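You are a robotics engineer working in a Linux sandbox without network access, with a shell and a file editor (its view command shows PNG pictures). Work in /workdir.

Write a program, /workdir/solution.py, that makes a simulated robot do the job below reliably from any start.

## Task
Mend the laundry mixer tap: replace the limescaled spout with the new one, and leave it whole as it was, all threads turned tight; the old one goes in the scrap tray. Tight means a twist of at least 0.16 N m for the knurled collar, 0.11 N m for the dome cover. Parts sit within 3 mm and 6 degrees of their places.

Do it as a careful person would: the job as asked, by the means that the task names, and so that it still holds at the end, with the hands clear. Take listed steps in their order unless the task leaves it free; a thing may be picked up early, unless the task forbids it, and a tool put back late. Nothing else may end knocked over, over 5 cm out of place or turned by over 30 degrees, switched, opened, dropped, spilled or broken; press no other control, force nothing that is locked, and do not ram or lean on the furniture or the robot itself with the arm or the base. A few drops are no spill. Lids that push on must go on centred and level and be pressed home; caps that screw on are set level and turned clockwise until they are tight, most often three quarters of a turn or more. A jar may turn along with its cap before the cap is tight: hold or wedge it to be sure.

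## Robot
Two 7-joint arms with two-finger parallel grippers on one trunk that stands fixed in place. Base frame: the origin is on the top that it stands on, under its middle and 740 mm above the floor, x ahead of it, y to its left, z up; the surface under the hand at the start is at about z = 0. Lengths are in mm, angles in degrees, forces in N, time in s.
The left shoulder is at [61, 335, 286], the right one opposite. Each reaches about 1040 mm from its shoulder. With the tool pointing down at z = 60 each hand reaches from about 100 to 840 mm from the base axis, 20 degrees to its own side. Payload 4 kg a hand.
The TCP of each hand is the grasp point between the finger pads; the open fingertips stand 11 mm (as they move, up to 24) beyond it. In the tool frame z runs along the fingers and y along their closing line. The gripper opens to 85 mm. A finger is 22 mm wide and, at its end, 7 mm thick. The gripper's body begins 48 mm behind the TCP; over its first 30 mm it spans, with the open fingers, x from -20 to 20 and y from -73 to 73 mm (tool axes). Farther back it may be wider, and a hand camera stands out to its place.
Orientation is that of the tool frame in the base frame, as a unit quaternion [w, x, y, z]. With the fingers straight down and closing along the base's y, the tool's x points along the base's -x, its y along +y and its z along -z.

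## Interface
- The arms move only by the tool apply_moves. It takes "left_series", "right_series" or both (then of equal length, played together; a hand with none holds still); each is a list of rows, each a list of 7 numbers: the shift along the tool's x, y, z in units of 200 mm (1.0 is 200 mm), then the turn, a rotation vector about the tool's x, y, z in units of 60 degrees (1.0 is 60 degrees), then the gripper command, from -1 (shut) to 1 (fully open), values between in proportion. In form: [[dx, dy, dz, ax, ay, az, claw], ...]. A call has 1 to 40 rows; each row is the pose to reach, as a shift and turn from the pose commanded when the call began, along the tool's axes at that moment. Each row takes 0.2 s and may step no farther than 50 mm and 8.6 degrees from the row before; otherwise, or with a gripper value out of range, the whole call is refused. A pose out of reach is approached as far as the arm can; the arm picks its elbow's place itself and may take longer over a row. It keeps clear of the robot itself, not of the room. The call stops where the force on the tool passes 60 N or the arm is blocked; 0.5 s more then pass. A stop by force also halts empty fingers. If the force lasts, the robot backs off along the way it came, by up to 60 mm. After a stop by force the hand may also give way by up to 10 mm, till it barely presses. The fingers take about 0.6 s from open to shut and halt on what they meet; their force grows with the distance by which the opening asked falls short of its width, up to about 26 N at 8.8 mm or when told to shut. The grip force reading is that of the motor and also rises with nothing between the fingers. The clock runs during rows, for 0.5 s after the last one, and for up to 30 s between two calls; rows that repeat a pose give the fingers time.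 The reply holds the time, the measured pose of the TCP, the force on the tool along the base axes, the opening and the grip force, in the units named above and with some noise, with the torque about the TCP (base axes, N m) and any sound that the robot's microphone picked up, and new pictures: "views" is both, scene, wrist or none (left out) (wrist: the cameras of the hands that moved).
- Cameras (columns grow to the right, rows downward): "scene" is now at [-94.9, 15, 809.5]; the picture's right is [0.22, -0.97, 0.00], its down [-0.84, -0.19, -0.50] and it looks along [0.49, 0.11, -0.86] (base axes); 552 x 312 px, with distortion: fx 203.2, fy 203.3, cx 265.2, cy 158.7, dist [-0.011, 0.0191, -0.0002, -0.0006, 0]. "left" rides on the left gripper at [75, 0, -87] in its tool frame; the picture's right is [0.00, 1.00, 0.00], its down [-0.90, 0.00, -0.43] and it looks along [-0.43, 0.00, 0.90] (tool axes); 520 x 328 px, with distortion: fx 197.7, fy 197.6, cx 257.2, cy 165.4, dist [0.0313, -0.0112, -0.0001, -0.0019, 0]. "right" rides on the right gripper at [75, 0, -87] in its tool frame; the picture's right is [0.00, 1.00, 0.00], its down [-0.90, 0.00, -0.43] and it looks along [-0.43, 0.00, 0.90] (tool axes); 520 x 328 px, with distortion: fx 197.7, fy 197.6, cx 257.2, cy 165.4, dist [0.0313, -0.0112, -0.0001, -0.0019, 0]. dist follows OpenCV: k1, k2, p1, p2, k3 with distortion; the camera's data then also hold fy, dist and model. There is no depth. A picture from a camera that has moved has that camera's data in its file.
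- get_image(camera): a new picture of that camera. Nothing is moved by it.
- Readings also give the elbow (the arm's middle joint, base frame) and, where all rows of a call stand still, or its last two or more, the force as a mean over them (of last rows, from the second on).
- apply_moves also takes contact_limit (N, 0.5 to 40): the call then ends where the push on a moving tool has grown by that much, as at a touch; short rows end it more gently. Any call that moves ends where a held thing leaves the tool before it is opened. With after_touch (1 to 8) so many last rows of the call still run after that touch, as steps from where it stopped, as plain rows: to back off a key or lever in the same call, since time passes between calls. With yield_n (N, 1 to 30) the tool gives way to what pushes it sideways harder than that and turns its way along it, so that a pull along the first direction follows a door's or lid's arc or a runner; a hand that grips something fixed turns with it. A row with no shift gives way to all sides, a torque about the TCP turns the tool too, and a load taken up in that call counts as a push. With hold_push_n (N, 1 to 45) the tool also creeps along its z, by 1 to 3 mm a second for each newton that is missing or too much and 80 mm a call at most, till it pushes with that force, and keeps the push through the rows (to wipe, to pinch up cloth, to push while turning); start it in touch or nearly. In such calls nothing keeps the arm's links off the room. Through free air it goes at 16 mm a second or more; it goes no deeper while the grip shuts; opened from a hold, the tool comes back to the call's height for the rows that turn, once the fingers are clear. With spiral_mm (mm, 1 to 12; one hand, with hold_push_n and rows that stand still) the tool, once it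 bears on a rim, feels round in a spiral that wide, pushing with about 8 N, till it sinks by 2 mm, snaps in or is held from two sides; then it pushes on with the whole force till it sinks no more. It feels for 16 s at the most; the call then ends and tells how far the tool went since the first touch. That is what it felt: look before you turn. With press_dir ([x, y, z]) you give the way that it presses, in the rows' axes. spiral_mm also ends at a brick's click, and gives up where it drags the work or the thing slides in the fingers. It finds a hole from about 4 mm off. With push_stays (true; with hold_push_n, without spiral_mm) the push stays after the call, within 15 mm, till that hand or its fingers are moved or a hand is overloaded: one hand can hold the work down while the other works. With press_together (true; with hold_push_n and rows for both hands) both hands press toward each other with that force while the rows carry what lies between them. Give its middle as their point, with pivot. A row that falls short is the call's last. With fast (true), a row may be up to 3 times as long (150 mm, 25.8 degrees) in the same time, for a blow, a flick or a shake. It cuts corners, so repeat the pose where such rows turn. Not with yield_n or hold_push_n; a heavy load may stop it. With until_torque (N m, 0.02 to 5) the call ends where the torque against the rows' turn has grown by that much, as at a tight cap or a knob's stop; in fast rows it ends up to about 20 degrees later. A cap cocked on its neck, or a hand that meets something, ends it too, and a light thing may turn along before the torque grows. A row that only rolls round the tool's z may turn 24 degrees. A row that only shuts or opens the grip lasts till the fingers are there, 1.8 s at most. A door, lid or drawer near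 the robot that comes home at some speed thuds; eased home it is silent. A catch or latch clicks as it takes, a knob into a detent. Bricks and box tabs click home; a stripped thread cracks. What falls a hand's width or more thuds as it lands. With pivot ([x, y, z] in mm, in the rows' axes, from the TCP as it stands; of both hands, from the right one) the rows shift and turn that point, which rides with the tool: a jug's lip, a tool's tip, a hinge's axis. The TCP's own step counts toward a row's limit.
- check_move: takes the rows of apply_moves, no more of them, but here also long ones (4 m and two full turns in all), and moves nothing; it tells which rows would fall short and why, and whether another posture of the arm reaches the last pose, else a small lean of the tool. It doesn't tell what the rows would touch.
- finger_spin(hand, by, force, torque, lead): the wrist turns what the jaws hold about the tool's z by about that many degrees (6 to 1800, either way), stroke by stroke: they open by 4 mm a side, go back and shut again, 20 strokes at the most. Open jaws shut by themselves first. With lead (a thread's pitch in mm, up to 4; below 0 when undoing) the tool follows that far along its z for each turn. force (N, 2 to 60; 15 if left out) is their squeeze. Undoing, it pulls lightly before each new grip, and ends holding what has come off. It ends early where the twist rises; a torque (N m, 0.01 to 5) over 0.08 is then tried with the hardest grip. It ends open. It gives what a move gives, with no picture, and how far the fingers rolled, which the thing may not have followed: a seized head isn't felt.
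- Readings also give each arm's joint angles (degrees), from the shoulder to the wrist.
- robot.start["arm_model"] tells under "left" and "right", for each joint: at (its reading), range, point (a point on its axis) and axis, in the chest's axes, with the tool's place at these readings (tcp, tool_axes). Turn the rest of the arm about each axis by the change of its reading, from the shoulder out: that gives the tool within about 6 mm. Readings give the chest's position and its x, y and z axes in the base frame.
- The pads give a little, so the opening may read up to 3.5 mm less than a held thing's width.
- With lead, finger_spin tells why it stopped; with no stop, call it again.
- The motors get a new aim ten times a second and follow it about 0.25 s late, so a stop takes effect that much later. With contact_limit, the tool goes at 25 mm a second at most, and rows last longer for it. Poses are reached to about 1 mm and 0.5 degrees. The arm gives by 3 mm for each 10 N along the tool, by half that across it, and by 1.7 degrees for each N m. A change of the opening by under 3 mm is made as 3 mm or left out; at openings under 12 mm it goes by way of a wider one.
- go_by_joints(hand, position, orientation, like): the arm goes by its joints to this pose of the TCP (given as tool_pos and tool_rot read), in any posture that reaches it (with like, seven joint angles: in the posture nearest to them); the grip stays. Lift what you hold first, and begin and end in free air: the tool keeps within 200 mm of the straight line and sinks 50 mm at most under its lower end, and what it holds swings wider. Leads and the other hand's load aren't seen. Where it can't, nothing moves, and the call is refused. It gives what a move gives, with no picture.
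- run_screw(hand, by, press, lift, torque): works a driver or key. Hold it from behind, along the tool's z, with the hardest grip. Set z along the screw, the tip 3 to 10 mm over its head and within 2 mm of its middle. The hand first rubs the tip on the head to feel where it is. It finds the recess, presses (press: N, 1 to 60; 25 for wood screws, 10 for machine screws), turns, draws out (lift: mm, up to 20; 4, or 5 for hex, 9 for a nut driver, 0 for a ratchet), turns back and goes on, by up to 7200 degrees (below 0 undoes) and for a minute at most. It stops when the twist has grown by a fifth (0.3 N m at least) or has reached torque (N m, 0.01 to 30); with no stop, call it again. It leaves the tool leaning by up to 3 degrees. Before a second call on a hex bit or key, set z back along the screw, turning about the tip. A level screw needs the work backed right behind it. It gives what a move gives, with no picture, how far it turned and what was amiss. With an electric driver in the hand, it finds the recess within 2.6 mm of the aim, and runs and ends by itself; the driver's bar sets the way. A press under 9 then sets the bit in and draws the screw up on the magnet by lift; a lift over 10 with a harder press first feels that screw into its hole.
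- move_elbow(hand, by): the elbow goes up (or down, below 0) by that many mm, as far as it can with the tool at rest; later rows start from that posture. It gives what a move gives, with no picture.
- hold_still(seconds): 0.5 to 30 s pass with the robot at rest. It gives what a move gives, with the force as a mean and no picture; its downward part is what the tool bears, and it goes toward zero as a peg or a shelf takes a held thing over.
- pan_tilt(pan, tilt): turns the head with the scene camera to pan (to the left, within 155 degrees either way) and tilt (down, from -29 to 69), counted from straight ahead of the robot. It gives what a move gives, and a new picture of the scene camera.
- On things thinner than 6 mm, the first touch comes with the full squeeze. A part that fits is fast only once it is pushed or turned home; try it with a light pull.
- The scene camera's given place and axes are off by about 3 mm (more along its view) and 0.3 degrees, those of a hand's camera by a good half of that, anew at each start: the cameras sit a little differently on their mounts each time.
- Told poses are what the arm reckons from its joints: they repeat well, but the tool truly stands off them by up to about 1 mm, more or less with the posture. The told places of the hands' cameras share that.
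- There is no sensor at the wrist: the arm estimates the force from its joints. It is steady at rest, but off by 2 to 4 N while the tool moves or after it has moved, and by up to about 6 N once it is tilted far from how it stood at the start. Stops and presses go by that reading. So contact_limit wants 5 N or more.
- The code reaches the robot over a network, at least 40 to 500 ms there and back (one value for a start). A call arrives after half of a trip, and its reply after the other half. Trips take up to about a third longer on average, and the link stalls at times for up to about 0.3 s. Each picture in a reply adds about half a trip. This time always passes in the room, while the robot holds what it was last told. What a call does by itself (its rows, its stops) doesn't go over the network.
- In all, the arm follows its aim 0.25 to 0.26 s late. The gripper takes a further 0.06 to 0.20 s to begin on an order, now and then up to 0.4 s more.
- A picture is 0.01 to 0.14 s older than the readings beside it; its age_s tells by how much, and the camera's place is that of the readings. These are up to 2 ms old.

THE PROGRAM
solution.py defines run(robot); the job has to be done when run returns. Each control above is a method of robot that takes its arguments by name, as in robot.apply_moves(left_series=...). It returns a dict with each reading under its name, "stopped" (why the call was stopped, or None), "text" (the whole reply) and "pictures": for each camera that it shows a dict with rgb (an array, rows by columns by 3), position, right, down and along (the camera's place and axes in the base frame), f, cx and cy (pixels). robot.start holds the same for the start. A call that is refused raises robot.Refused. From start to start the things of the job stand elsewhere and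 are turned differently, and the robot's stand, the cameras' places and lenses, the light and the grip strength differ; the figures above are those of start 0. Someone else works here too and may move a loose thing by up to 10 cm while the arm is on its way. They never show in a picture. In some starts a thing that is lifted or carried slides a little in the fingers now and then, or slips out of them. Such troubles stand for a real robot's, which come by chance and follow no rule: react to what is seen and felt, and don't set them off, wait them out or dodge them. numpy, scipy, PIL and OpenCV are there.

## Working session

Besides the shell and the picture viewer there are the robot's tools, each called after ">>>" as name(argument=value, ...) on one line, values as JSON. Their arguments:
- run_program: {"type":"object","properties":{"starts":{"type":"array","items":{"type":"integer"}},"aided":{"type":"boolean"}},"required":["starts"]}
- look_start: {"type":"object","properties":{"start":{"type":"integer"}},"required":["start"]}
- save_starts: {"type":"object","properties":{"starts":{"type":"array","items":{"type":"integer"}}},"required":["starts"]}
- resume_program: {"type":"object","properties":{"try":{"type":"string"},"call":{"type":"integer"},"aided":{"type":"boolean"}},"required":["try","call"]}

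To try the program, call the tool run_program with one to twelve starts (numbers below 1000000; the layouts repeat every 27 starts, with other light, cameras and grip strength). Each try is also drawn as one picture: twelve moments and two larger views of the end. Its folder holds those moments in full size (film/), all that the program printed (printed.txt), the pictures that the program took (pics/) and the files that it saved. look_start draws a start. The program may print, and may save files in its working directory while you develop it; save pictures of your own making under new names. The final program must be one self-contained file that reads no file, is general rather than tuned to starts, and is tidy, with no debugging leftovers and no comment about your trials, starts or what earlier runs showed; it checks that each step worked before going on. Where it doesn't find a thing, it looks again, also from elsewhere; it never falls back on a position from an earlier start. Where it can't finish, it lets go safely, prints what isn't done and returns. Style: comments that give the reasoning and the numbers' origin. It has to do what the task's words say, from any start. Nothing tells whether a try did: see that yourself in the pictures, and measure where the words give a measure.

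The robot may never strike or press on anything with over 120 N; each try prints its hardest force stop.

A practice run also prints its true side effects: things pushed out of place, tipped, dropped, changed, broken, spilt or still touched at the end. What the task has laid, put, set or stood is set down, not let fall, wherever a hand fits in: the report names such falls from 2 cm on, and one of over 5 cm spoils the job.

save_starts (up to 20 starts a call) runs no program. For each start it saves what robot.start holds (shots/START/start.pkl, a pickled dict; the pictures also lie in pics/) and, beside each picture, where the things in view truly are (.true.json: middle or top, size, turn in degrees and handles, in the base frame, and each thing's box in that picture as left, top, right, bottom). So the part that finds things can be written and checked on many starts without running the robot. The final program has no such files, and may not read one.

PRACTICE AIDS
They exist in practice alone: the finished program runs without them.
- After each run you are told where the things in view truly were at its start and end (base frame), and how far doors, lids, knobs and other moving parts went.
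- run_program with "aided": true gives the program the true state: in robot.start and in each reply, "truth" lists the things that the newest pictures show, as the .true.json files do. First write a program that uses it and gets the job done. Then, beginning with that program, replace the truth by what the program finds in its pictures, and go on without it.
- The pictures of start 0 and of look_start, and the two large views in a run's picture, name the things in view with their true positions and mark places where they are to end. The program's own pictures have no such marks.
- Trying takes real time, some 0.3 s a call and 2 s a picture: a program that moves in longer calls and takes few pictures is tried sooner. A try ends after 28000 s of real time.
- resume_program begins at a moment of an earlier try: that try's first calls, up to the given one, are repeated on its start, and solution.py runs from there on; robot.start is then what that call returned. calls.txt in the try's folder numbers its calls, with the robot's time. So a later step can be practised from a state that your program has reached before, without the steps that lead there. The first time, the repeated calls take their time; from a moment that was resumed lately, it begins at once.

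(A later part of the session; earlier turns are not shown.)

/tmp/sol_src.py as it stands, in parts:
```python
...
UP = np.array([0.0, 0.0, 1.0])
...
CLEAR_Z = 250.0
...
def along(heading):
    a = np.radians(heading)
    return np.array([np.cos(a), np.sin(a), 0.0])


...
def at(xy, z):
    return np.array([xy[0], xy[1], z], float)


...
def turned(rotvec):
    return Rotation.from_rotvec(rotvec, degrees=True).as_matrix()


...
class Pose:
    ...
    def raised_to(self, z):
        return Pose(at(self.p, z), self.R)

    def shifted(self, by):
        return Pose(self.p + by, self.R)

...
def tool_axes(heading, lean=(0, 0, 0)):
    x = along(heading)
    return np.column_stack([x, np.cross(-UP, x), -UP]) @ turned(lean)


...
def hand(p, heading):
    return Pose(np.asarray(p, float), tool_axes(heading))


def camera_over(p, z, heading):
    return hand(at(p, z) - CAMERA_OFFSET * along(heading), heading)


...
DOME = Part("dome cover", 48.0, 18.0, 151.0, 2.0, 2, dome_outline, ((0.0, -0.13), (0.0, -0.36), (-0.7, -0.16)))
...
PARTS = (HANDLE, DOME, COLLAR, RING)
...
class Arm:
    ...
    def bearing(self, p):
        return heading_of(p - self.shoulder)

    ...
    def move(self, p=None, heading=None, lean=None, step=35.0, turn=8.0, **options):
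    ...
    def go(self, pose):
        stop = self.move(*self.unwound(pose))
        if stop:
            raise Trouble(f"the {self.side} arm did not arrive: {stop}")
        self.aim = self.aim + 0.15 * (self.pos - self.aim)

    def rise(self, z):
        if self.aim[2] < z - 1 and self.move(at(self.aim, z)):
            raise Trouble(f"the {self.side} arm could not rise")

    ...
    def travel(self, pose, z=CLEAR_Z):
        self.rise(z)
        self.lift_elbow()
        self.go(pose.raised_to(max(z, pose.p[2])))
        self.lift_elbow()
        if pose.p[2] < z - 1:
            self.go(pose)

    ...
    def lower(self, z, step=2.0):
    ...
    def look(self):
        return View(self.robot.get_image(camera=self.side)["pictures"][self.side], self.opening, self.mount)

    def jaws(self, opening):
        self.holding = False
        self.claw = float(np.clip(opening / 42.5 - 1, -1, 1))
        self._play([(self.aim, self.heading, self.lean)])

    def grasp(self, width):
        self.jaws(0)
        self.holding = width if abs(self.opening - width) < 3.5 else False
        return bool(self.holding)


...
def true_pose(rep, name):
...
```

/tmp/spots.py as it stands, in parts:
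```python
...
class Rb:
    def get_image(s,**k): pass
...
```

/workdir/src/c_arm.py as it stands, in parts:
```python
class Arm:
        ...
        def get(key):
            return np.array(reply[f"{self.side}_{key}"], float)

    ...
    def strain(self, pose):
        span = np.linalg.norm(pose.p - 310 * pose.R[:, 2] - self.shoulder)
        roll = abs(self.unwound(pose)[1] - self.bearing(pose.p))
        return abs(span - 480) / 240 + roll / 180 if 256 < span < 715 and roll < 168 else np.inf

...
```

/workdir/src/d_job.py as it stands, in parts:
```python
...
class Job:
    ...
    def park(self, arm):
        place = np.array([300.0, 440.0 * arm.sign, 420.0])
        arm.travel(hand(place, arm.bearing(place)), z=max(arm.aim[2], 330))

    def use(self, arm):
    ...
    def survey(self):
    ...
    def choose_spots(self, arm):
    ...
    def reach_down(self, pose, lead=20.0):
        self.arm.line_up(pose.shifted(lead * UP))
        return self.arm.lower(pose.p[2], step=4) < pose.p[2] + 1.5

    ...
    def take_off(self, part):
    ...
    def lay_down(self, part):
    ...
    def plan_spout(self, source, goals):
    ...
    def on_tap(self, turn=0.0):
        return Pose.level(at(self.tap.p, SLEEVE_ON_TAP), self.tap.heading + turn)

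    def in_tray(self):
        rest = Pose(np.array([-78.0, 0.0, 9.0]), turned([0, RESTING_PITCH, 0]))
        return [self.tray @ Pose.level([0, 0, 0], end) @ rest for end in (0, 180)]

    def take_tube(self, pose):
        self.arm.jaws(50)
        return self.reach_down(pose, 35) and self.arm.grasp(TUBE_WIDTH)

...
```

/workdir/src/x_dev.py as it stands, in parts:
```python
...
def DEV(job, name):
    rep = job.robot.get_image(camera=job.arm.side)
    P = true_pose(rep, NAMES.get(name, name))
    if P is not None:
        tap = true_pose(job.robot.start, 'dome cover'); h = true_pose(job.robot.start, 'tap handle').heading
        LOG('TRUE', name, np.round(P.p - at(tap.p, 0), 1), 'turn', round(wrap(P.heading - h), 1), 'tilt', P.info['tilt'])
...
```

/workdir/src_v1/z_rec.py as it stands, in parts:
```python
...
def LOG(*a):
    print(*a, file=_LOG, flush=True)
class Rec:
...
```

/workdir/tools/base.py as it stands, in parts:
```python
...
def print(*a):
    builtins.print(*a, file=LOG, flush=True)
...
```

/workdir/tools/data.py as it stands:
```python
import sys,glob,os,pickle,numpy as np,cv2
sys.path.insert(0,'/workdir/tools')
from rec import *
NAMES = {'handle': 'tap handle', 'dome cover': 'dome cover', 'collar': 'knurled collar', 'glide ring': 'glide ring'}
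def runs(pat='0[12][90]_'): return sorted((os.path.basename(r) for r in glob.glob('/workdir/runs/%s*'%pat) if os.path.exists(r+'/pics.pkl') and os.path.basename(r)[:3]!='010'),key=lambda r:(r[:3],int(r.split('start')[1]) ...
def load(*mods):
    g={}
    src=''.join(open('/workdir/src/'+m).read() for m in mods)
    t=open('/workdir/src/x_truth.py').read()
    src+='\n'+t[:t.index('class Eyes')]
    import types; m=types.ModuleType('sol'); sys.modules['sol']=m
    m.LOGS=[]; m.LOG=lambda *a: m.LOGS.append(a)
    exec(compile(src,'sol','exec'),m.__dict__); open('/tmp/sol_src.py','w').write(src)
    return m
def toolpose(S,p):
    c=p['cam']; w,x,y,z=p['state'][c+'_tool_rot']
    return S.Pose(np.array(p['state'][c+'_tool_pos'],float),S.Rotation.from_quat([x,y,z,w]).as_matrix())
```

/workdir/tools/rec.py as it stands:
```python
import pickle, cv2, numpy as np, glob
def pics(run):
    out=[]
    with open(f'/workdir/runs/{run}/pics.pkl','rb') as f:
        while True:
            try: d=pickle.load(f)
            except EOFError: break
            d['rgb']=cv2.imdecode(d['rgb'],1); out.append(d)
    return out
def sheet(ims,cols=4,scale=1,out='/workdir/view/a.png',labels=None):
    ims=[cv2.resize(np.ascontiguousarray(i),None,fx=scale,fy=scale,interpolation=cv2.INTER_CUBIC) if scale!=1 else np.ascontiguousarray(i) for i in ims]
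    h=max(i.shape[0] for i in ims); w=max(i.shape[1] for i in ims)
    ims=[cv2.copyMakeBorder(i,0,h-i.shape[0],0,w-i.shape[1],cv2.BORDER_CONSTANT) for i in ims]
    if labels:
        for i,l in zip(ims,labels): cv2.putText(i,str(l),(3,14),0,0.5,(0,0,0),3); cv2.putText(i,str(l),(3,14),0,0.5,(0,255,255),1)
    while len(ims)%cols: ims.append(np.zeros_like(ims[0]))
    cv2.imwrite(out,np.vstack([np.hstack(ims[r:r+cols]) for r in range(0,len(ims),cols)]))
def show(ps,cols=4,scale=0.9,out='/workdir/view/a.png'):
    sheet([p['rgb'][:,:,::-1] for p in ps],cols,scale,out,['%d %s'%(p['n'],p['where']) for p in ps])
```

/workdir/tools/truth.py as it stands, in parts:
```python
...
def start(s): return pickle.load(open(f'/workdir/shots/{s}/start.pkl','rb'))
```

View /workdir/view/a.png

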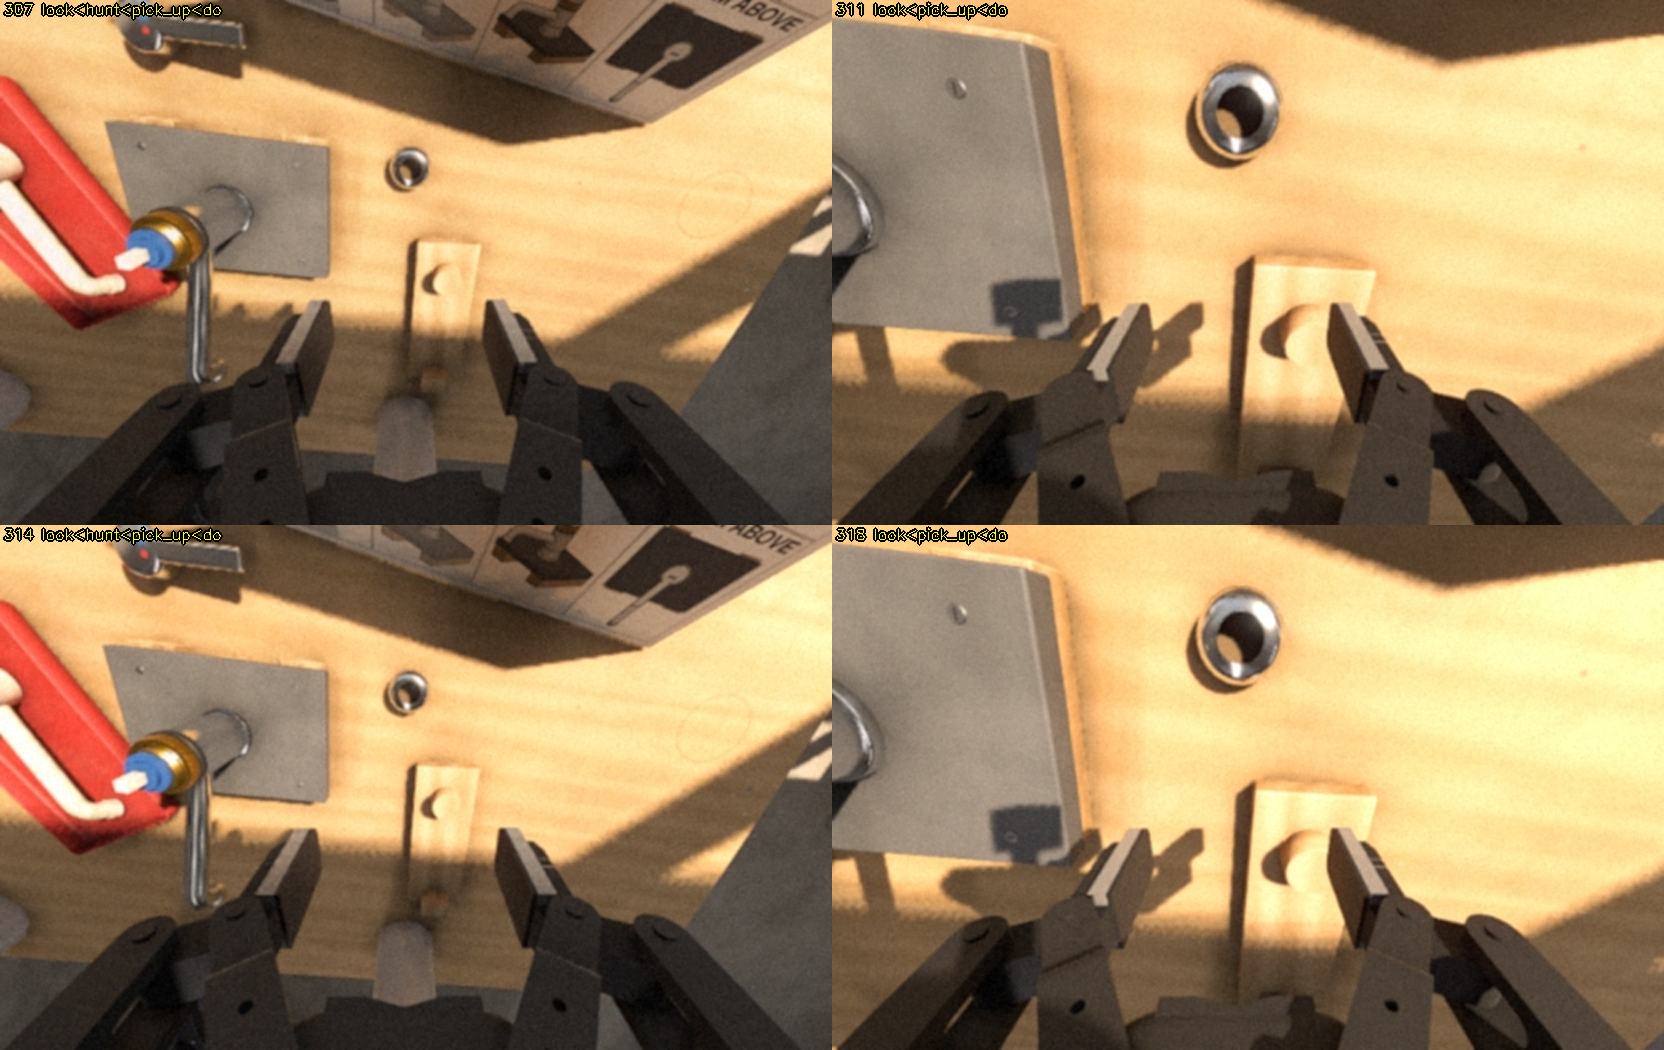

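```bash
cd /workdir && for r in 023_start21 024_start101 024_start105 024_start108; do echo == $r; grep -B3 -A4 'left the tool' runs/$r/log.txt | cut -c1-420; done; tail -12 runs/024_start10/log.txt | cut -c1-250; grep TRUE runs/024_start10/log.txt;  grep 'SPOUT\|TAP\|TRAY' runs/024_start10/log.txt
```

```text
== 023_start21
#78 t155 r move<unscrew<take_off<do p 420.5 -50.6 177.9 h 98.4 tl 0.1 0.1 F 0.9 2.5 1.4 Mz 0.06 w 46.9 g 40 J 18 31 -30 95 18 59 45
#79 t156 r move<unscrew<take_off<do p 420.5 -50.4 179.7 h 98.2 tl 0.2 0.1 F 1.2 1.1 -0.2 Mz -0.07 w 46.9 g 39 J 18 31 -30 95 18 59 45
#80 t159 r move<take_off<do p 419.9 -50.5 233.1 h 98.3 tl 0.2 0.1 F 0.8 1.1 -0.3 Mz -0.10 w 46.5 g 39 J 17 27 -32 90 15 67 47
#81 t162 r move<go<travel<lay_down p 317.0 118.7 231.5 h 64.0 tl -0.1 -0.3 F 0.3 -0.5 0.1 Mz 0.08 w 0.0 g 28 J 47 34 -23 77 13 72 -6 heard: thud stopped in row 9 (right hand): the held thing left the tool; the commanded pose is now the measured one
TROUBLE Dropped('it slipped out of the fingers')
#82 t164 r  p 316.9 118.7 231.6 h 64.1 tl -0.1 -0.2 F 1.2 0.3 0.7 Mz 0.09 w 0.0 g 32 J 47 34 -23 77 13 72 -6
#83 pic scene 
[('new spout', [239.0, -275.0, 59.0], -72.0, 0), ('glide ring', [419.0, -50.0, 134.0], -90.0, 1), ('knurled collar', [420.0, -50.0, 145.0], -90.0, 0), ('dome cover', [209.0, 163.0, 9.0], 8.0, 180), ('tap handle', [580.0, -99.0, 20.0], 0.0, 0), ('limescaled spout', [341.0, -50.0, 117.0], -90.0, 1), ('mixer scrap', None, -82.0, None), ('scrap tray', [512.0, 244.0, 14.0], -82.0, 0)]
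== 024_start101
#140 t289 r move<take_off<do p 320.5 -50.5 232.4 h 47.5 tl 0.2 0.1 F 2.6 0.5 -1.3 Mz -0.12 w 48.5 g 29 J 33 16 -17 104 5 61 -5
#141 t293 r move<go<travel<lay_down p 381.0 -470.9 231.9 h -23.1 tl -0.0 -0.2 F -1.2 1.9 2.1 Mz -0.05 w 48.5 g 29 J -10 11 16 110 -3 60 4
#142 t296 r move<go<travel<lay_down p 380.7 -470.8 47.9 h -23.1 tl 0.0 0.2 F 1.6 -1.0 2.7 Mz -0.03 w 48.5 g 29 J -17 32 10 124 -13 25 14
#143 t298 r move<lower<lay_down<do p 381.2 -471.1 32.5 h -23.0 tl 0.0 0.2 F 1.9 -1.5 2.2 Mz 0.05 w 0.0 g 14 J -18 34 9 125 -13 22 14 stopped in row 8 (right hand): the held thing left the tool; the commanded pose is now the measured one
TROUBLE Dropped('it slipped out of the fingers')
#144 t300 r  p 381.2 -471.1 32.4 h -23.0 tl 0.0 0.2 F 1.9 -1.4 2.2 Mz 0.06 w 0.0 g 15 J -18 34 9 125 -13 22 14
#145 pic scene 
[('new spout', [336.0, -310.0, 59.0], -71.0, 0), ('glide ring', [382.0, -470.0, 4.0], -158.0, 0), ('knurled collar', [600.0, -11.0, 6.0], -164.0, 0), ('dome cover', [470.0, 89.0, 9.0], -149.0, 0), ('tap handle', [491.0, -60.0, 20.0], 0.0, 0), ('limescaled spout', [242.0, -52.0, 117.0], -88.0, 1), ('mixer scrap', None, -72.0, None), ('spout stand', [346.0, -306.0, 24.0], -71.0, 0), ('leaflet', [606.0, -359.0, 133.0], 
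== 024_start105
#70 t152 l jaws<grasp<unscrew<take_off p 420.2 49.5 176.9 h -98.3 tl -0.1 -0.1 F -1.3 1.8 2.4 Mz 0.04 w 47.2 g 33 J 21 30 -25 95 14 58 48
#71 t155 l move<unscrew<take_off<do p 420.5 50.3 177.6 h 21.8 tl 0.2 -0.1 F -0.9 0.1 1.4 Mz -0.12 w 47.2 g 34 J 41 27 5 96 -3 56 -57
#72 t156 l move<unscrew<take_off<do p 420.4 49.6 179.7 h 21.7 tl 0.2 -0.1 F -1.4 0.9 1.1 Mz -0.20 w 47.2 g 34 J 41 27 5 96 -3 57 -57
#73 t159 l move<take_off<do p 420.2 49.5 233.4 h 21.5 tl -0.1 -0.1 F -2.2 1.4 1.3 Mz 0.07 w 0.3 g 3 J 41 24 5 90 -2 66 -57 stopped in row 14 (left hand): the held thing left the tool; the commanded pose is now the measured one
TROUBLE Dropped('it slipped out of the fingers')
#74 t162 r  p 301.0 -439.7 419.8 h -23.4 tl 0.0 0.1 F 0.9 1.0 -0.1 Mz -0.07 w 85.1 g 0 J -3 -8 18 92 2 95 -2
#75 pic scene 
[('new spout', [246.0, -183.0, 59.0], -95.0, 0), ('glide ring', [419.0, 50.0, 134.0], -90.0, 1), ('knurled collar', [420.0, 50.0, 145.0], -90.0, 0), ('dome cover', [420.0, 50.0, 163.0], -86.0, 0), ('tap handle', [537.0, 208.0, 20.0], -120.0, 0), ('limescaled spout', [341.0, 50.0, 117.0], -90.0, 1), ('mixer scrap', None, -106.0, None), ('scrap tray', [292.0, 286.0, 14.0], -106.0, 0), ('leaflet', [673.0, -157.0, 133.0]
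== 024_start108
#124 t286 l move<unscrew<take_off<do p 420.5 -0.3 167.9 h 16.8 tl 0.0 0.0 F -1.1 -1.7 0.4 Mz 0.05 w 46.0 g 30 J 47 32 8 90 -5 58 -55
#125 t290 l move<take_off<do p 420.0 0.0 232.7 h 16.7 tl 0.0 -0.1 F -1.1 -0.7 -0.7 Mz -0.04 w 46.0 g 31 J 47 28 8 84 -4 68 -56
#126 t293 l move<go<travel<lay_down p 320.7 169.3 232.6 h -32.4 tl 0.1 -0.1 F 0.6 -1.6 -0.2 Mz 0.04 w 46.0 g 30 J 32 5 1 116 -0 59 1
#127 t296 l move<go<travel<lay_down p 321.6 169.7 75.2 h -32.4 tl -0.3 -0.0 F 0.9 -0.7 0.5 Mz 0.05 w 12.0 g 3 J 31 24 0 130 -0 25 2 stopped in row 8 (left hand): the held thing left the tool; the commanded pose is now the measured one
TROUBLE Dropped('it slipped out of the fingers')
#128 t298 r  p 299.9 -440.0 420.2 h -23.7 tl 0.0 -0.0 F 0.2 -0.2 1.0 Mz -0.20 w 85.2 g 0 J -1 -8 20 92 3 95 -3
#129 pic scene 
[('new spout', [301.0, -201.0, 59.0], -109.0, 0), ('glide ring', [419.0, 0.0, 135.0], -88.0, 1), ('knurled collar', [323.0, 189.0, 6.0], -120.0, 0), ('dome cover', [641.0, 219.0, 9.0], -117.0, 0), ('tap handle', [572.0, 112.0, 20.0], -150.0, 0), ('limescaled spout', [342.0, -2.0, 117.0], -88.0, 1), ('mixer scrap', None, -59.0, None), ('scrap tray', [467.0, 304.0, 14.0], -59.0, 0), ('spout stand', [311.0, -205.0, 24.0
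#172 t388 r move<lower<scrap_old_spout<do p 210.5 -206.7 43.8 h 110.4 tl -14.6 5.4 F 1.3 2.8 -3.2 Mz 0.12 w 20.8 g 37 J 4 32 -23 142 2 19 83 stopped in row 2 (right hand): the force on the tool changed by as much as was asked; the commanded pose now 
TRAYZ -5.2
#173 t390 r jaws<scrap_old_spout<do p 210.5 -206.7 43.8 h 110.4 tl -14.6 5.4 F 1.2 3.1 -0.4 Mz 0.12 w 44.8 g 0 J 4 32 -23 142 2 19 83
#174 t392 r move<rise<scrap_old_spout<do p 210.5 -207.4 250.1 h 110.3 tl -14.8 5.3 F 0.1 1.2 -0.6 Mz -0.27 w 44.8 g 0 J -12 -3 -32 122 -12 73 97
TROUBLE Trouble('neither arm reaches')
#175 t395 r  p 210.6 -207.4 249.9 h 110.3 tl -14.9 5.4 F 0.0 1.2 -0.6 Mz -0.27 w 44.8 g 0 J -12 -2 -32 122 -12 73 96
#176 pic scene 
[('new spout', [559.0, 226.0, 59.0], 8.0, 0), ('glide ring', [586.0, -92.0, 4.0], 10.0, 0), ('knurled collar', [296.0, -71.0, 6.0], 95.0, 0), ('dome cover', [486.0, -177.0, 9.0], -54.0, 0), ('tap handle', [367.0, -181.0, 20.0], 0.0, 0), ('limescaled 
#177 pic left 
[('new spout', [559.0, 226.0, 59.0], 8.0, 0), ('glide ring', [586.0, -92.0, 4.0], 10.0, 0), ('knurled collar', [296.0, -71.0, 6.0], 95.0, 0), ('dome cover', [486.0, -177.0, 9.0], -54.0, 0), ('tap handle', [367.0, -181.0, 20.0], 0.0, 0), ('limescaled 
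#178 pic right 
[('new spout', [559.0, 226.0, 59.0], 8.0, 0), ('glide ring', [586.0, -92.0, 4.0], 10.0, 0), ('knurled collar', [296.0, -71.0, 6.0], 95.0, 0), ('dome cover', [486.0, -177.0, 9.0], -54.0, 0), ('tap handle', [367.0, -181.0, 20.0], 0.0, 0), ('limescaled 
TRUE dome cover (304.0 120.0 151.0 h-45.0)
TRUE tap handle (304.1 119.9 170.5 h-45.0)
TRUE new spout (548.1 303.2 20.0 h-82.0)
TRUE mixer scrap (211.0 -211.0 0.0 h-65.0)
TAP 0.78 (303.2 120.0 0.0 h-45.1)
TRAY 0.98 (211.2 -212.0 4.0 h114.0)
SPOUT 0.6 (545.7 302.5 20.0 h-80.0)
SPOUT 0.84 (549.4 303.3 20.0 h-84.0)
TRAY 0.64 (211.2 -212.0 4.0 h114.0)
TRAYZ -5.2
```

```bash
cd /workdir && python - <<'E'
import pickle
s=pickle.load(open('runs/024_start10/start.pkl','rb'))
for t in s['truth']: print(t)
for j in s['arm_model']['left']['joints'] if 'joints' in s['arm_model']['left'] else s['arm_model']['left'].items(): print(j)
print(s['arm_model']['left'].keys())
E
```

```text
{'name': 'new spout', 'centre': [559.0, 226.0, 59.0], 'size': [48.0, 204.0, 77.0], 'yaw': 8.0, 'tilt': 0, 'foot_top_z': [20.0, 97.0]}
{'name': 'glide ring', 'centre': [305.0, 120.0, 134.0], 'size': [50.0, 50.0, 8.0], 'yaw': 45.0, 'tilt': 1, 'foot_top_z': [130.0, 139.0]}
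{'name': 'knurled collar', 'centre': [304.0, 120.0, 145.0], 'size': [48.0, 48.0, 12.0], 'yaw': 45.0, 'tilt': 0, 'foot_top_z': [139.0, 151.0]}
{'name': 'dome cover', 'centre': [304.0, 120.0, 160.0], 'size': [48.0, 48.0, 18.0], 'yaw': 45.0, 'tilt': 0, 'foot_top_z': [151.0, 169.0]}
{'name': 'tap handle', 'centre': [331.0, 93.0, 190.0], 'size': [45.0, 121.0, 40.0], 'yaw': 45.0, 'tilt': 0, 'foot_top_z': [171.0, 210.0]}
{'name': 'limescaled spout', 'centre': [360.0, 65.0, 117.0], 'size': [48.0, 204.0, 77.0], 'yaw': 45.0, 'tilt': 1, 'foot_top_z': [77.0, 158.0]}
{'name': 'mixer scrap', 'top': [211.0, -211.0, 4.0], 'size': [154.0, 264.0], 'yaw': 25.0}
('at', [21.03, -0.58, -7.59, 90.53, -0.09, 90.07, 151.38])
('range', [[-175.0, 175.0], [-126.0, 126.0], [-175.0, 175.0], [2.0, 145.0], [-175.0, 175.0], [-117.0, 117.0], [-175.0, 175.0]])
('point', [[60.0, 330.0, -128.3], [61.9, 335.0, 0.0], [62.2, 341.7, 210.4], [57.2, 336.9, 420.8], [237.1, 231.5, 420.9], [330.0, 180.6, 421.0], [329.8, 180.4, 253.5]])
('axis', [[0.0, 0.0, -1.0], [0.3588, 0.9334, 0.0], [-0.0094, 0.0036, 1.0], [0.479, 0.8778, 0.0013], [0.8778, -0.479, 0.0007], [0.479, 0.8778, -0.0003], [-0.0006, 0.0, -1.0]])
('slides', [False, False, False, False, False, False, False])
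('tcp', [329.8, 180.4, 111.5])
('tool_axes', [[-1.0, 0.0, 0.0006], [0.0001, 1.0, 0.0], [-0.0006, 0.0, -1.0]])
dict_keys(['at', 'range', 'point', 'axis', 'slides', 'tcp', 'tool_axes'])
```

```bash
cd /workdir
cat > /tmp/e2.py <<'E'

def run(robot):
    robot = Rec(robot)
    job = Job(robot)
    A, B = job.arms
    B.jaws(66); job.park(B)
    P = true_pose(robot.get_image(camera='scene'), 'dome cover')
    LOG(P, P.info)
    A.jaws(70); job.arm = A
    g = hand(at(P.p, DOME.grip_z), A.bearing(P.p))
    A.travel(g.shifted(60 * UP)); A.look()
    job.reach_down(g); LOG(A.grasp(48)); A.rise(330)
    meet = np.array([400.0, 0, 400])
    RA = tool_axes(0) ; RA = turned([-90, 0, 0]) @ RA
    LOG(RA)
    RB = turned([90, 0, 0]) @ tool_axes(90)
    LOG(RB)
    A.go(Pose(meet, RA)); 
    centre = meet + RA[:, 2] * (DOME.grip_z - 18)     # the dome's bottom face
    LOG('centre', centre)
    gb = Pose(centre + RA[:, 2] * DOME.grip_z, RB)
    B.go(gb.shifted(-100 * RB[:, 2])); B.look(); A.look()
    LOG(B.move(gb.p, step=5, contact_limit=10)); B.look(); A.look()
    robot.get_image(camera='scene')
    LOG(B.grasp(48)); A.jaws(70)
    A.move(A.aim - 100 * RA[:, 2], step=15)
    B.look(); job.park(A)
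    B.go(hand(at([430, -230], 300), 20)); job.arm = B
    DEV(job, 'dome cover')
    B.go(hand(at([430, -200], 60), 20)); B.lower(10); B.jaws(66); B.rise(100); rep = robot.get_image(camera='right'); LOG(true_pose(rep, 'dome cover').info)
E
./mk /tmp/e2.py
```

```text
(no output)
```

>>> resume_program(try="023_start21", call=81, aided=true)

```text
start 21: the program ran to its end; ended at 239 s after 40 calls; force stops 0; side effects: none; picture: runs/025_start21/film.png
truly, at the start (base frame, mm): new spout middle [239.0, -275.0, 59.0], turned -72.0 degrees; glide ring middle [419.0, -50.0, 134.0], turned -90.0 degrees; knurled collar middle [420.0, -50.0, 145.0], turned -90.0 degrees; dome cover middle [420.0, -50.0, 160.0], turned -90.0 degrees; tap handle middle [382.0, -50.0, 190.0], turned -90.0 degrees; limescaled spout middle [341.0, -50.0, 117.0], turned -90.0 degrees; mixer scrap top [512.0, 244.0, 4.0], turned -82.0 degrees; scrap tray middle [512.0, 244.0, 14.0], turned -82.0 degrees
truly, at the end (base frame, mm): new spout middle [239.0, -275.0, 59.0], turned -72.0 degrees; glide ring middle [419.0, -50.0, 134.0], turned -90.0 degrees; knurled collar middle [420.0, -50.0, 145.0], turned -90.0 degrees; dome cover middle [430.0, -198.0, 9.0], turned -126.0 degrees; tap handle middle [580.0, -99.0, 20.0], turned 0.0 degrees; limescaled spout middle [341.0, -50.0, 117.0], turned -90.0 degrees; mixer scrap top [512.0, 244.0, 4.0], turned -82.0 degrees; spout stand middle [249.0, -272.0, 24.0], turned -72.0 degrees; leaflet middle [642.0, -405.0, 133.0], turned -109.0 degrees
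```

```bash
cd /workdir && cut -c1-330 runs/025_start21/log.txt; python - <<'E'
import sys; sys.path.insert(0,'/workdir/tools')
from data import *
show(pics('025_start21')[1:10],3,1.0)
E
```

```text
#1 t163 r jaws p 316.6 119.2 231.4 h 64.0 tl -0.1 -0.2 F 1.5 0.2 1.0 Mz 0.04 w 66.5 g 0 J 47 34 -23 77 13 72 -6
#2 t165 r move<rise<travel<park p 317.0 118.5 330.3 h 64.0 tl -0.0 -0.2 F 1.0 1.5 -1.0 Mz -0.20 w 66.5 g 0 J 48 31 -24 63 12 88 -4
#3 t169 r move<go<travel<park p 299.5 -440.0 420.2 h -23.8 tl 0.0 -0.0 F 0.2 1.3 0.6 Mz 0.12 w 66.5 g 0 J -1 -8 20 92 3 95 -3
#4 pic scene 
(209.0 163.0 0.0 h-82.0) {'name': 'dome cover', 'centre': [209.0, 163.0, 9.0], 'size': [48.0, 48.0, 18.0], 'yaw': 8.0, 'tilt': 180, 'foot_top_z': [0.0, 18.0]}
#5 t171 l jaws p 300.9 440.2 419.8 h 23.7 tl -0.1 -0.1 F -1.6 -1.3 0.7 Mz 0.01 w 70.3 g 0 J -17 -7 7 92 1 95 0
#6 t174 l move<go<travel p 208.4 162.7 249.8 h -49.2 tl 0.0 0.1 F -1.7 0.3 2.2 Mz 0.05 w 70.3 g 0 J 12 -8 -30 124 -5 63 9
#7 t176 l move<go<travel p 208.7 162.7 83.7 h -49.2 tl -0.1 0.0 F -2.3 0.8 0.3 Mz 0.02 w 70.3 g 0 J 27 19 -25 143 22 21 -23
#8 pic left look
#9 t179 l move<line_up<reach_down p 209.3 163.0 51.9 h -49.2 tl -0.1 0.0 F -0.9 0.3 1.2 Mz 0.14 w 70.3 g 0 J 13 33 -48 145 66 26 -70
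#10 t180 l move<line_up<reach_down p 209.6 162.6 47.4 h -49.0 tl -0.0 -0.1 F 0.3 0.9 1.0 Mz 0.06 w 70.3 g 0 J 4 43 -63 145 75 39 -82
#11 t181 l move<line_up<reach_down p 209.9 161.9 43.9 h -49.1 tl -0.3 0.1 F -2.0 -1.3 0.0 Mz 0.12 w 70.3 g 0 J -0 64 -85 145 78 66 -91
#12 t182 l move<lower<reach_down p 209.8 161.6 32.5 h -49.2 tl -0.2 0.2 F -1.1 0.2 1.9 Mz 0.20 w 70.3 g 0 J 1 70 -86 145 81 71 -94 left hand out of reach, approached as far as the arm can: row 4 (row 4: joint 4 at its end (1 is at the shoulder); short by 5.0 mm and 0.0 degrees)
#13 t184 l move<lower<reach_down p 210.7 160.3 24.2 h -49.2 tl -0.5 0.3 F -0.8 1.1 1.0 Mz 0.22 w 70.3 g 0 J 1 73 -86 145 83 73 -95
#14 t186 l jaws<grasp p 210.5 160.7 24.1 h -49.2 tl -0.4 0.4 F -0.9 1.9 0.9 Mz 0.11 w 47.6 g 40 J 1 73 -86 145 83 73 -95
True
#15 t190 l move<rise p 210.5 160.4 329.9 h -49.2 tl -0.4 0.4 F -1.3 2.2 0.3 Mz -0.02 w 47.6 g 40 J -16 48 -129 111 36 102 -67
[[ 1.00000000e+00  0.00000000e+00  0.00000000e+00]
 [ 0.00000000e+00 -2.22044605e-16 -1.00000000e+00]
 [ 0.00000000e+00  1.00000000e+00 -2.22044605e-16]]
[[ 6.12323400e-17  1.00000000e+00  0.00000000e+00]
 [ 2.22044605e-16 -1.35963107e-32  1.00000000e+00]
 [ 1.00000000e+00 -6.12323400e-17 -2.22044605e-16]]
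#16 t195 l move<go p 400.4 -0.9 399.2 h -0.2 tl -0.2 -57.3 F -1.4 -3.9 2.8 Mz 0.13 w 47.6 g 40 J -34 97 -120 122 76 30 -87
centre [400.          -5.80400448 400.        ]
#17 t199 r move<go p 374.1 -210.3 405.6 h 60.3 tl 25.9 45.7 F -1.1 1.4 -1.2 Mz -0.53 w 66.5 g 0 J 73 -49 58 131 -15 31 62
#18 t202 r move<go p 400.2 -129.7 399.8 h 0.0 tl 0.0 57.3 F -2.8 2.2 -3.3 Mz -0.74 w 66.5 g 0 J 114 -80 77 122 -8 33 81
#19 pic right look
#20 pic left look
#21 t207 r move p 400.1 -29.5 399.7 h 0.0 tl 0.0 57.3 F -2.3 2.3 -2.6 Mz -0.57 w 66.5 g 0 J 129 -78 78 125 -8 14 80
None
#22 pic right look
#23 pic left look
#24 pic scene 
#25 t209 r jaws<grasp p 399.4 -29.8 399.9 h 0.0 tl 0.0 57.3 F -3.5 3.2 -3.4 Mz -0.66 w 47.9 g 40 J 129 -78 78 126 -7 14 80
True
#26 t210 l jaws p 400.6 -1.0 399.3 h -0.2 tl -0.2 -57.3 F -1.9 -3.4 2.7 Mz 0.35 w 70.3 g 0 J -35 97 -120 122 76 29 -87
#27 t212 l move p 401.2 99.5 399.0 h 0.0 tl -0.0 -57.3 F -2.1 -4.0 3.2 Mz 0.33 w 70.3 g 0 J -44 105 -131 121 59 45 -74
#28 pic right look
#29 t216 l lift_elbow<travel<park p 401.0 99.2 399.0 h -0.2 tl -0.2 -57.3 F -2.8 -3.4 2.0 Mz 0.56 w 70.3 g 0 J -60 71 -94 120 -29 31 12
#30 t220 l move<go<travel<park p 301.1 439.3 420.3 h 23.8 tl 0.2 -0.1 F -0.7 0.2 -0.8 Mz -0.04 w 70.3 g 0 J -122 16 -117 91 14 96 -18
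#31 t222 l lift_elbow<travel<park p 301.4 439.0 420.3 h 23.7 tl 0.1 0.0 F -1.6 0.4 0.3 Mz 0.07 w 70.3 g 0 J -134 12 -122 91 10 95 -11 left hand out of reach, approached as far as the arm can: row 1
#32 t226 r move<go p 429.0 -219.8 304.7 h 23.3 tl 4.0 1.6 F 0.4 2.2 1.6 Mz -0.01 w 47.9 g 40 J 55 9 46 99 -8 70 16
#33 t227 r move<go p 430.5 -230.6 300.7 h 20.1 tl 0.0 -0.1 F 0.4 1.5 1.2 Mz 0.01 w 47.9 g 40 J 52 13 46 96 -10 75 16
#34 pic right DEV
TRUE dome cover [ 194. -425.  278.] turn -127.0 tilt 0
#35 t230 r move<go p 429.3 -200.5 60.1 h 20.1 tl 0.2 -0.2 F 0.2 0.7 0.9 Mz 0.00 w 47.9 g 39 J 42 36 33 117 -32 36 32
#36 t234 r move<lower p 430.3 -200.4 29.1 h 20.3 tl -0.0 0.2 F -0.1 -1.0 1.6 Mz 0.13 w 47.9 g 40 J 40 40 29 118 -37 32 36 stopped in row 19 (right hand): the force on the tool changed by as much as was asked; the commanded pose now lies on the row's line, as far along as the tool got
#37 t236 r move<lower p 430.4 -199.7 29.4 h 20.3 tl -0.0 0.2 F 0.8 -0.7 3.5 Mz 0.06 w 47.9 g 40 J 40 40 29 118 -37 32 36 stopped in row 4 (right hand): the force on the tool changed by as much as was asked; the commanded pose now lies on the row's line, as far along as the tool got
#38 t237 r jaws p 431.3 -201.9 29.5 h 19.7 tl -0.2 0.2 F 1.6 -2.7 1.6 Mz -0.06 w 65.1 g 0 J 39 40 30 117 -37 32 36
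#39 t239 r move<rise p 430.0 -199.9 99.3 h 19.8 tl -0.2 -0.0 F -0.2 0.3 0.3 Mz -0.13 w 65.5 g 0 J 45 32 37 115 -28 43 28
#40 pic right 
{'name': 'dome cover', 'centre': [430.0, -198.0, 9.0], 'size': [48.0, 48.0, 18.0], 'yaw': -126.0, 'tilt': 0, 'foot_top_z': [0.0, 18.0]}
```

View /workdir/view/a.png

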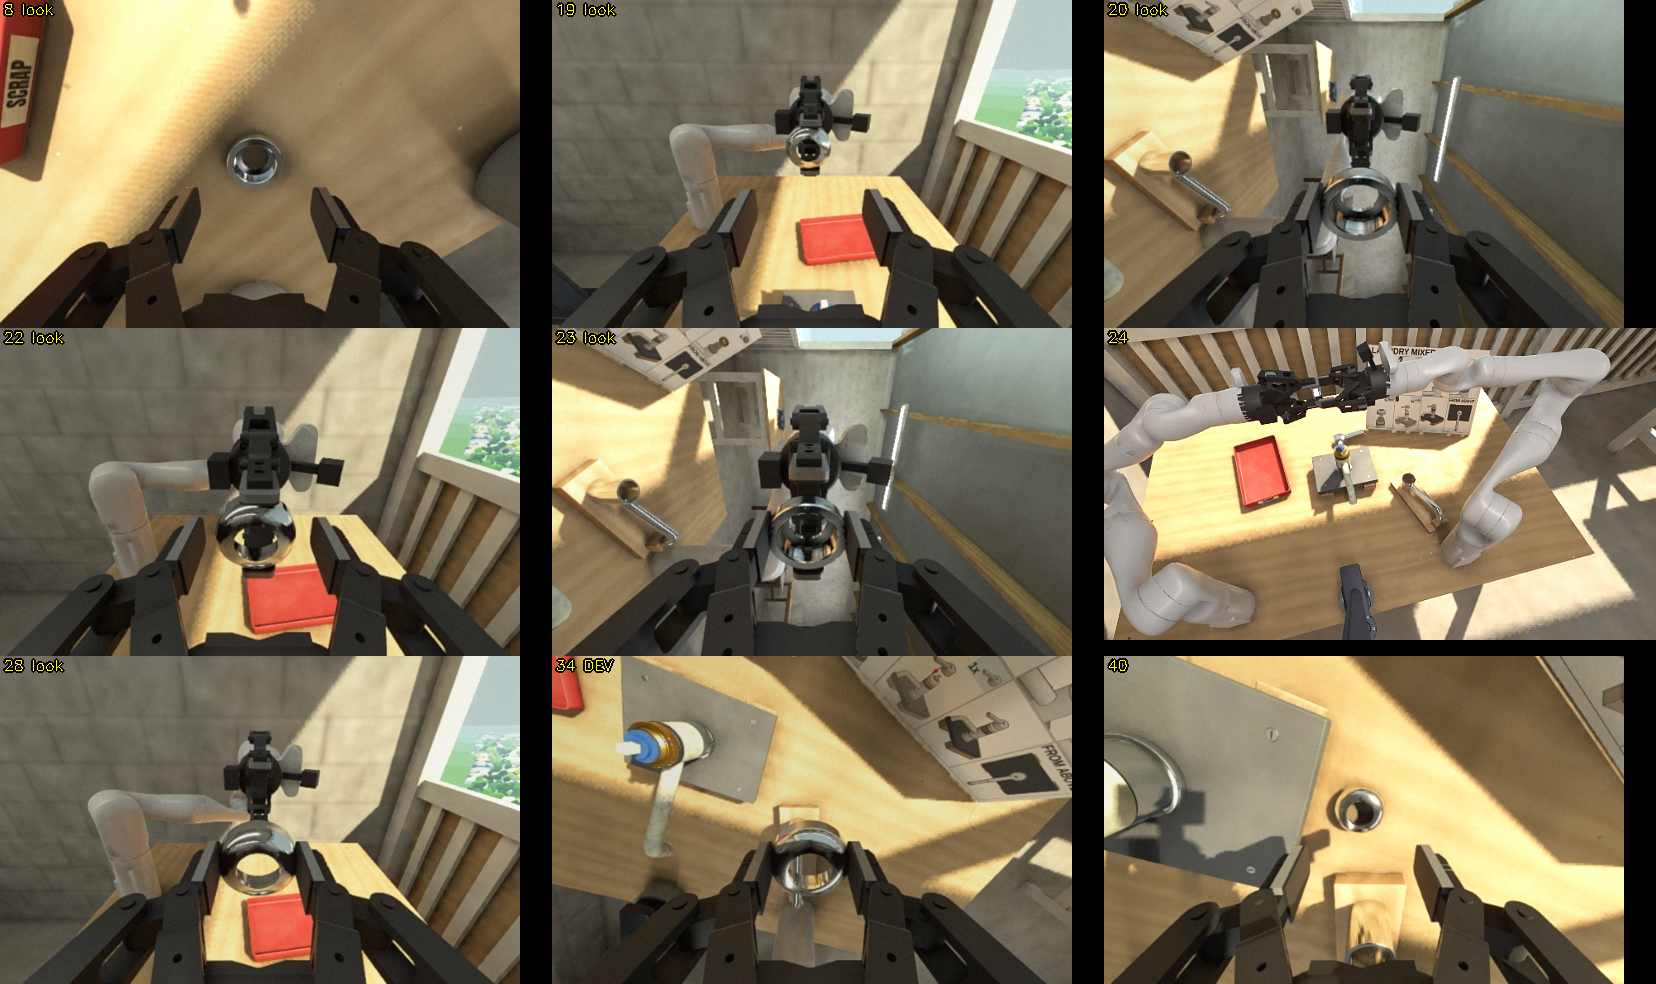

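```bash
cd /workdir
cat > src/x_drop.py <<'E'

class Dropper(Rec):
    """lets go after so many rows of carrying"""
    fuse = None
    def __getattr__(s, name):
        f = Rec.__getattr__(s, name)
        if name != 'apply_moves': return f
        def call(**kw):
            key = 'left_series' if 'left_series' in kw else 'right_series'
            rows = kw[key]
            if s.fuse is None or rows[0][6] > -0.99 or not np.any(np.array(rows)[:, :6]): return f(**kw)
            if s.fuse >= len(rows):
                s.fuse -= len(rows); return f(**kw)
            k = s.fuse; s.fuse = None
            w = s.last[key.split('_')[0] + '_opening']
            rows = [list(r) for r in rows[:k + 4]]
            for r in rows[k:]: r[6] = (w + 10) / 42.5 - 1
            while len(rows) < k + 4: rows.append(rows[-1])
            f(**{key: rows})
            rep = dict(f(**{key: [[0] * 6 + [-1]]}))
            rep['text'] += '\nstopped: the held thing left the tool'; rep['stopped'] = 'left'
            LOG('DROP forced', np.round(rep[key.split('_')[0] + '_tool_pos']))
            return rep
        return call
def TRUTH(robot):
    out = {}
    for c in ('scene', 'left', 'right'):
        for t in robot.get_image(camera=c).get('truth') or []: out[t['name']] = t
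    return out
E
cat > /tmp/e1.py <<'E'

def run(robot):
    robot = Dropper(robot)
    rng = np.random.default_rng(int(abs(robot.start['left_tool_pos'][0]) * 1000 + robot.start['right_tool_pos'][2] * 10))
    job = Job(robot); job.survey()
    (cost, job.spots), worker = min(((job.choose_spots(arm), arm) for arm in job.arms), key=lambda o: o[0][0])
    try:
        for part in PARTS:
            job.use(worker); job.take_off(part)
            robot.fuse = int(rng.integers(2, 14))
            try: job.lay_down(part)
            except Dropped: pass
            robot.fuse = None; job.laid[part] = job.spots[part]
            job.arm.jaws(70); job.arm.rise(300)
        arm, grip, goal = job.plan_spout(job.on_tap(), job.in_tray())
        arm.travel((job.on_tap() @ grip).raised_to(CLEAR_Z)); job.take_tube(job.on_tap() @ grip); arm.move(at(arm.aim, 245), step=5)
        robot.fuse = int(rng.integers(2, 16))
        try:
            arm.travel((goal @ grip).raised_to(260), z=260); arm.go((goal @ grip).shifted(35 * UP)); arm.lower(30)
        except Dropped: pass
        robot.fuse = None; arm.jaws(50); arm.rise(260)
        arm, grip, _ = job.plan_spout(job.stand, [job.on_tap()])
        P = true_pose(robot.get_image(camera='scene'), 'new spout') or job.stand
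        arm.travel((P @ grip).raised_to(260)); job.take_tube(P @ grip)
        robot.fuse = int(rng.integers(5, 28))
        try:
            arm.move(arm.aim + 50 * UP, step=5); arm.travel((job.on_tap() @ grip).raised_to(260), z=260); arm.go((job.on_tap() @ grip).raised_to(240))
        except Dropped: pass
        robot.fuse = None; arm.jaws(85); arm.rise(300)
    except Trouble as e: LOG('TROUBLE', e)
    for arm in job.arms: job.park(arm)
    T = TRUTH(robot)
    for n in ('tap handle', 'dome cover', 'knurled collar', 'glide ring', 'limescaled spout', 'new spout'):
        t = T.get(n)
        LOG('LANDED', n, t)
        if t is None or t['centre'][2] < -20: continue
        p = at(t['centre'], 0)
        arm = min(job.arms, key=lambda a: abs(np.linalg.norm(a.shoulder - p) - 520))
        try:
            job.arm = job.arm if job.arm is arm else (job.park(job.arm), arm)[1]
            arm.jaws(85)
            q = p + rng.uniform(-60, 60, 3) * [1, 1, 0]
            arm.travel(hand(at(q, 300) - 20 * along(arm.bearing(q)), arm.bearing(q)), z=300); arm.look()
            for turn in (-60, 60):
                arm.travel(camera_over(p + 40 * along(arm.bearing(p) + 2 * turn), 240, arm.bearing(p) + turn), z=240); arm.look()
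        except Trouble as e: LOG('TROUBLE', e)
E
sed -i 's/roll < 168/roll < 179/' src/c_arm.py; ./mk src/x_drop.py /tmp/e1.py
```

```text
(no output)
```

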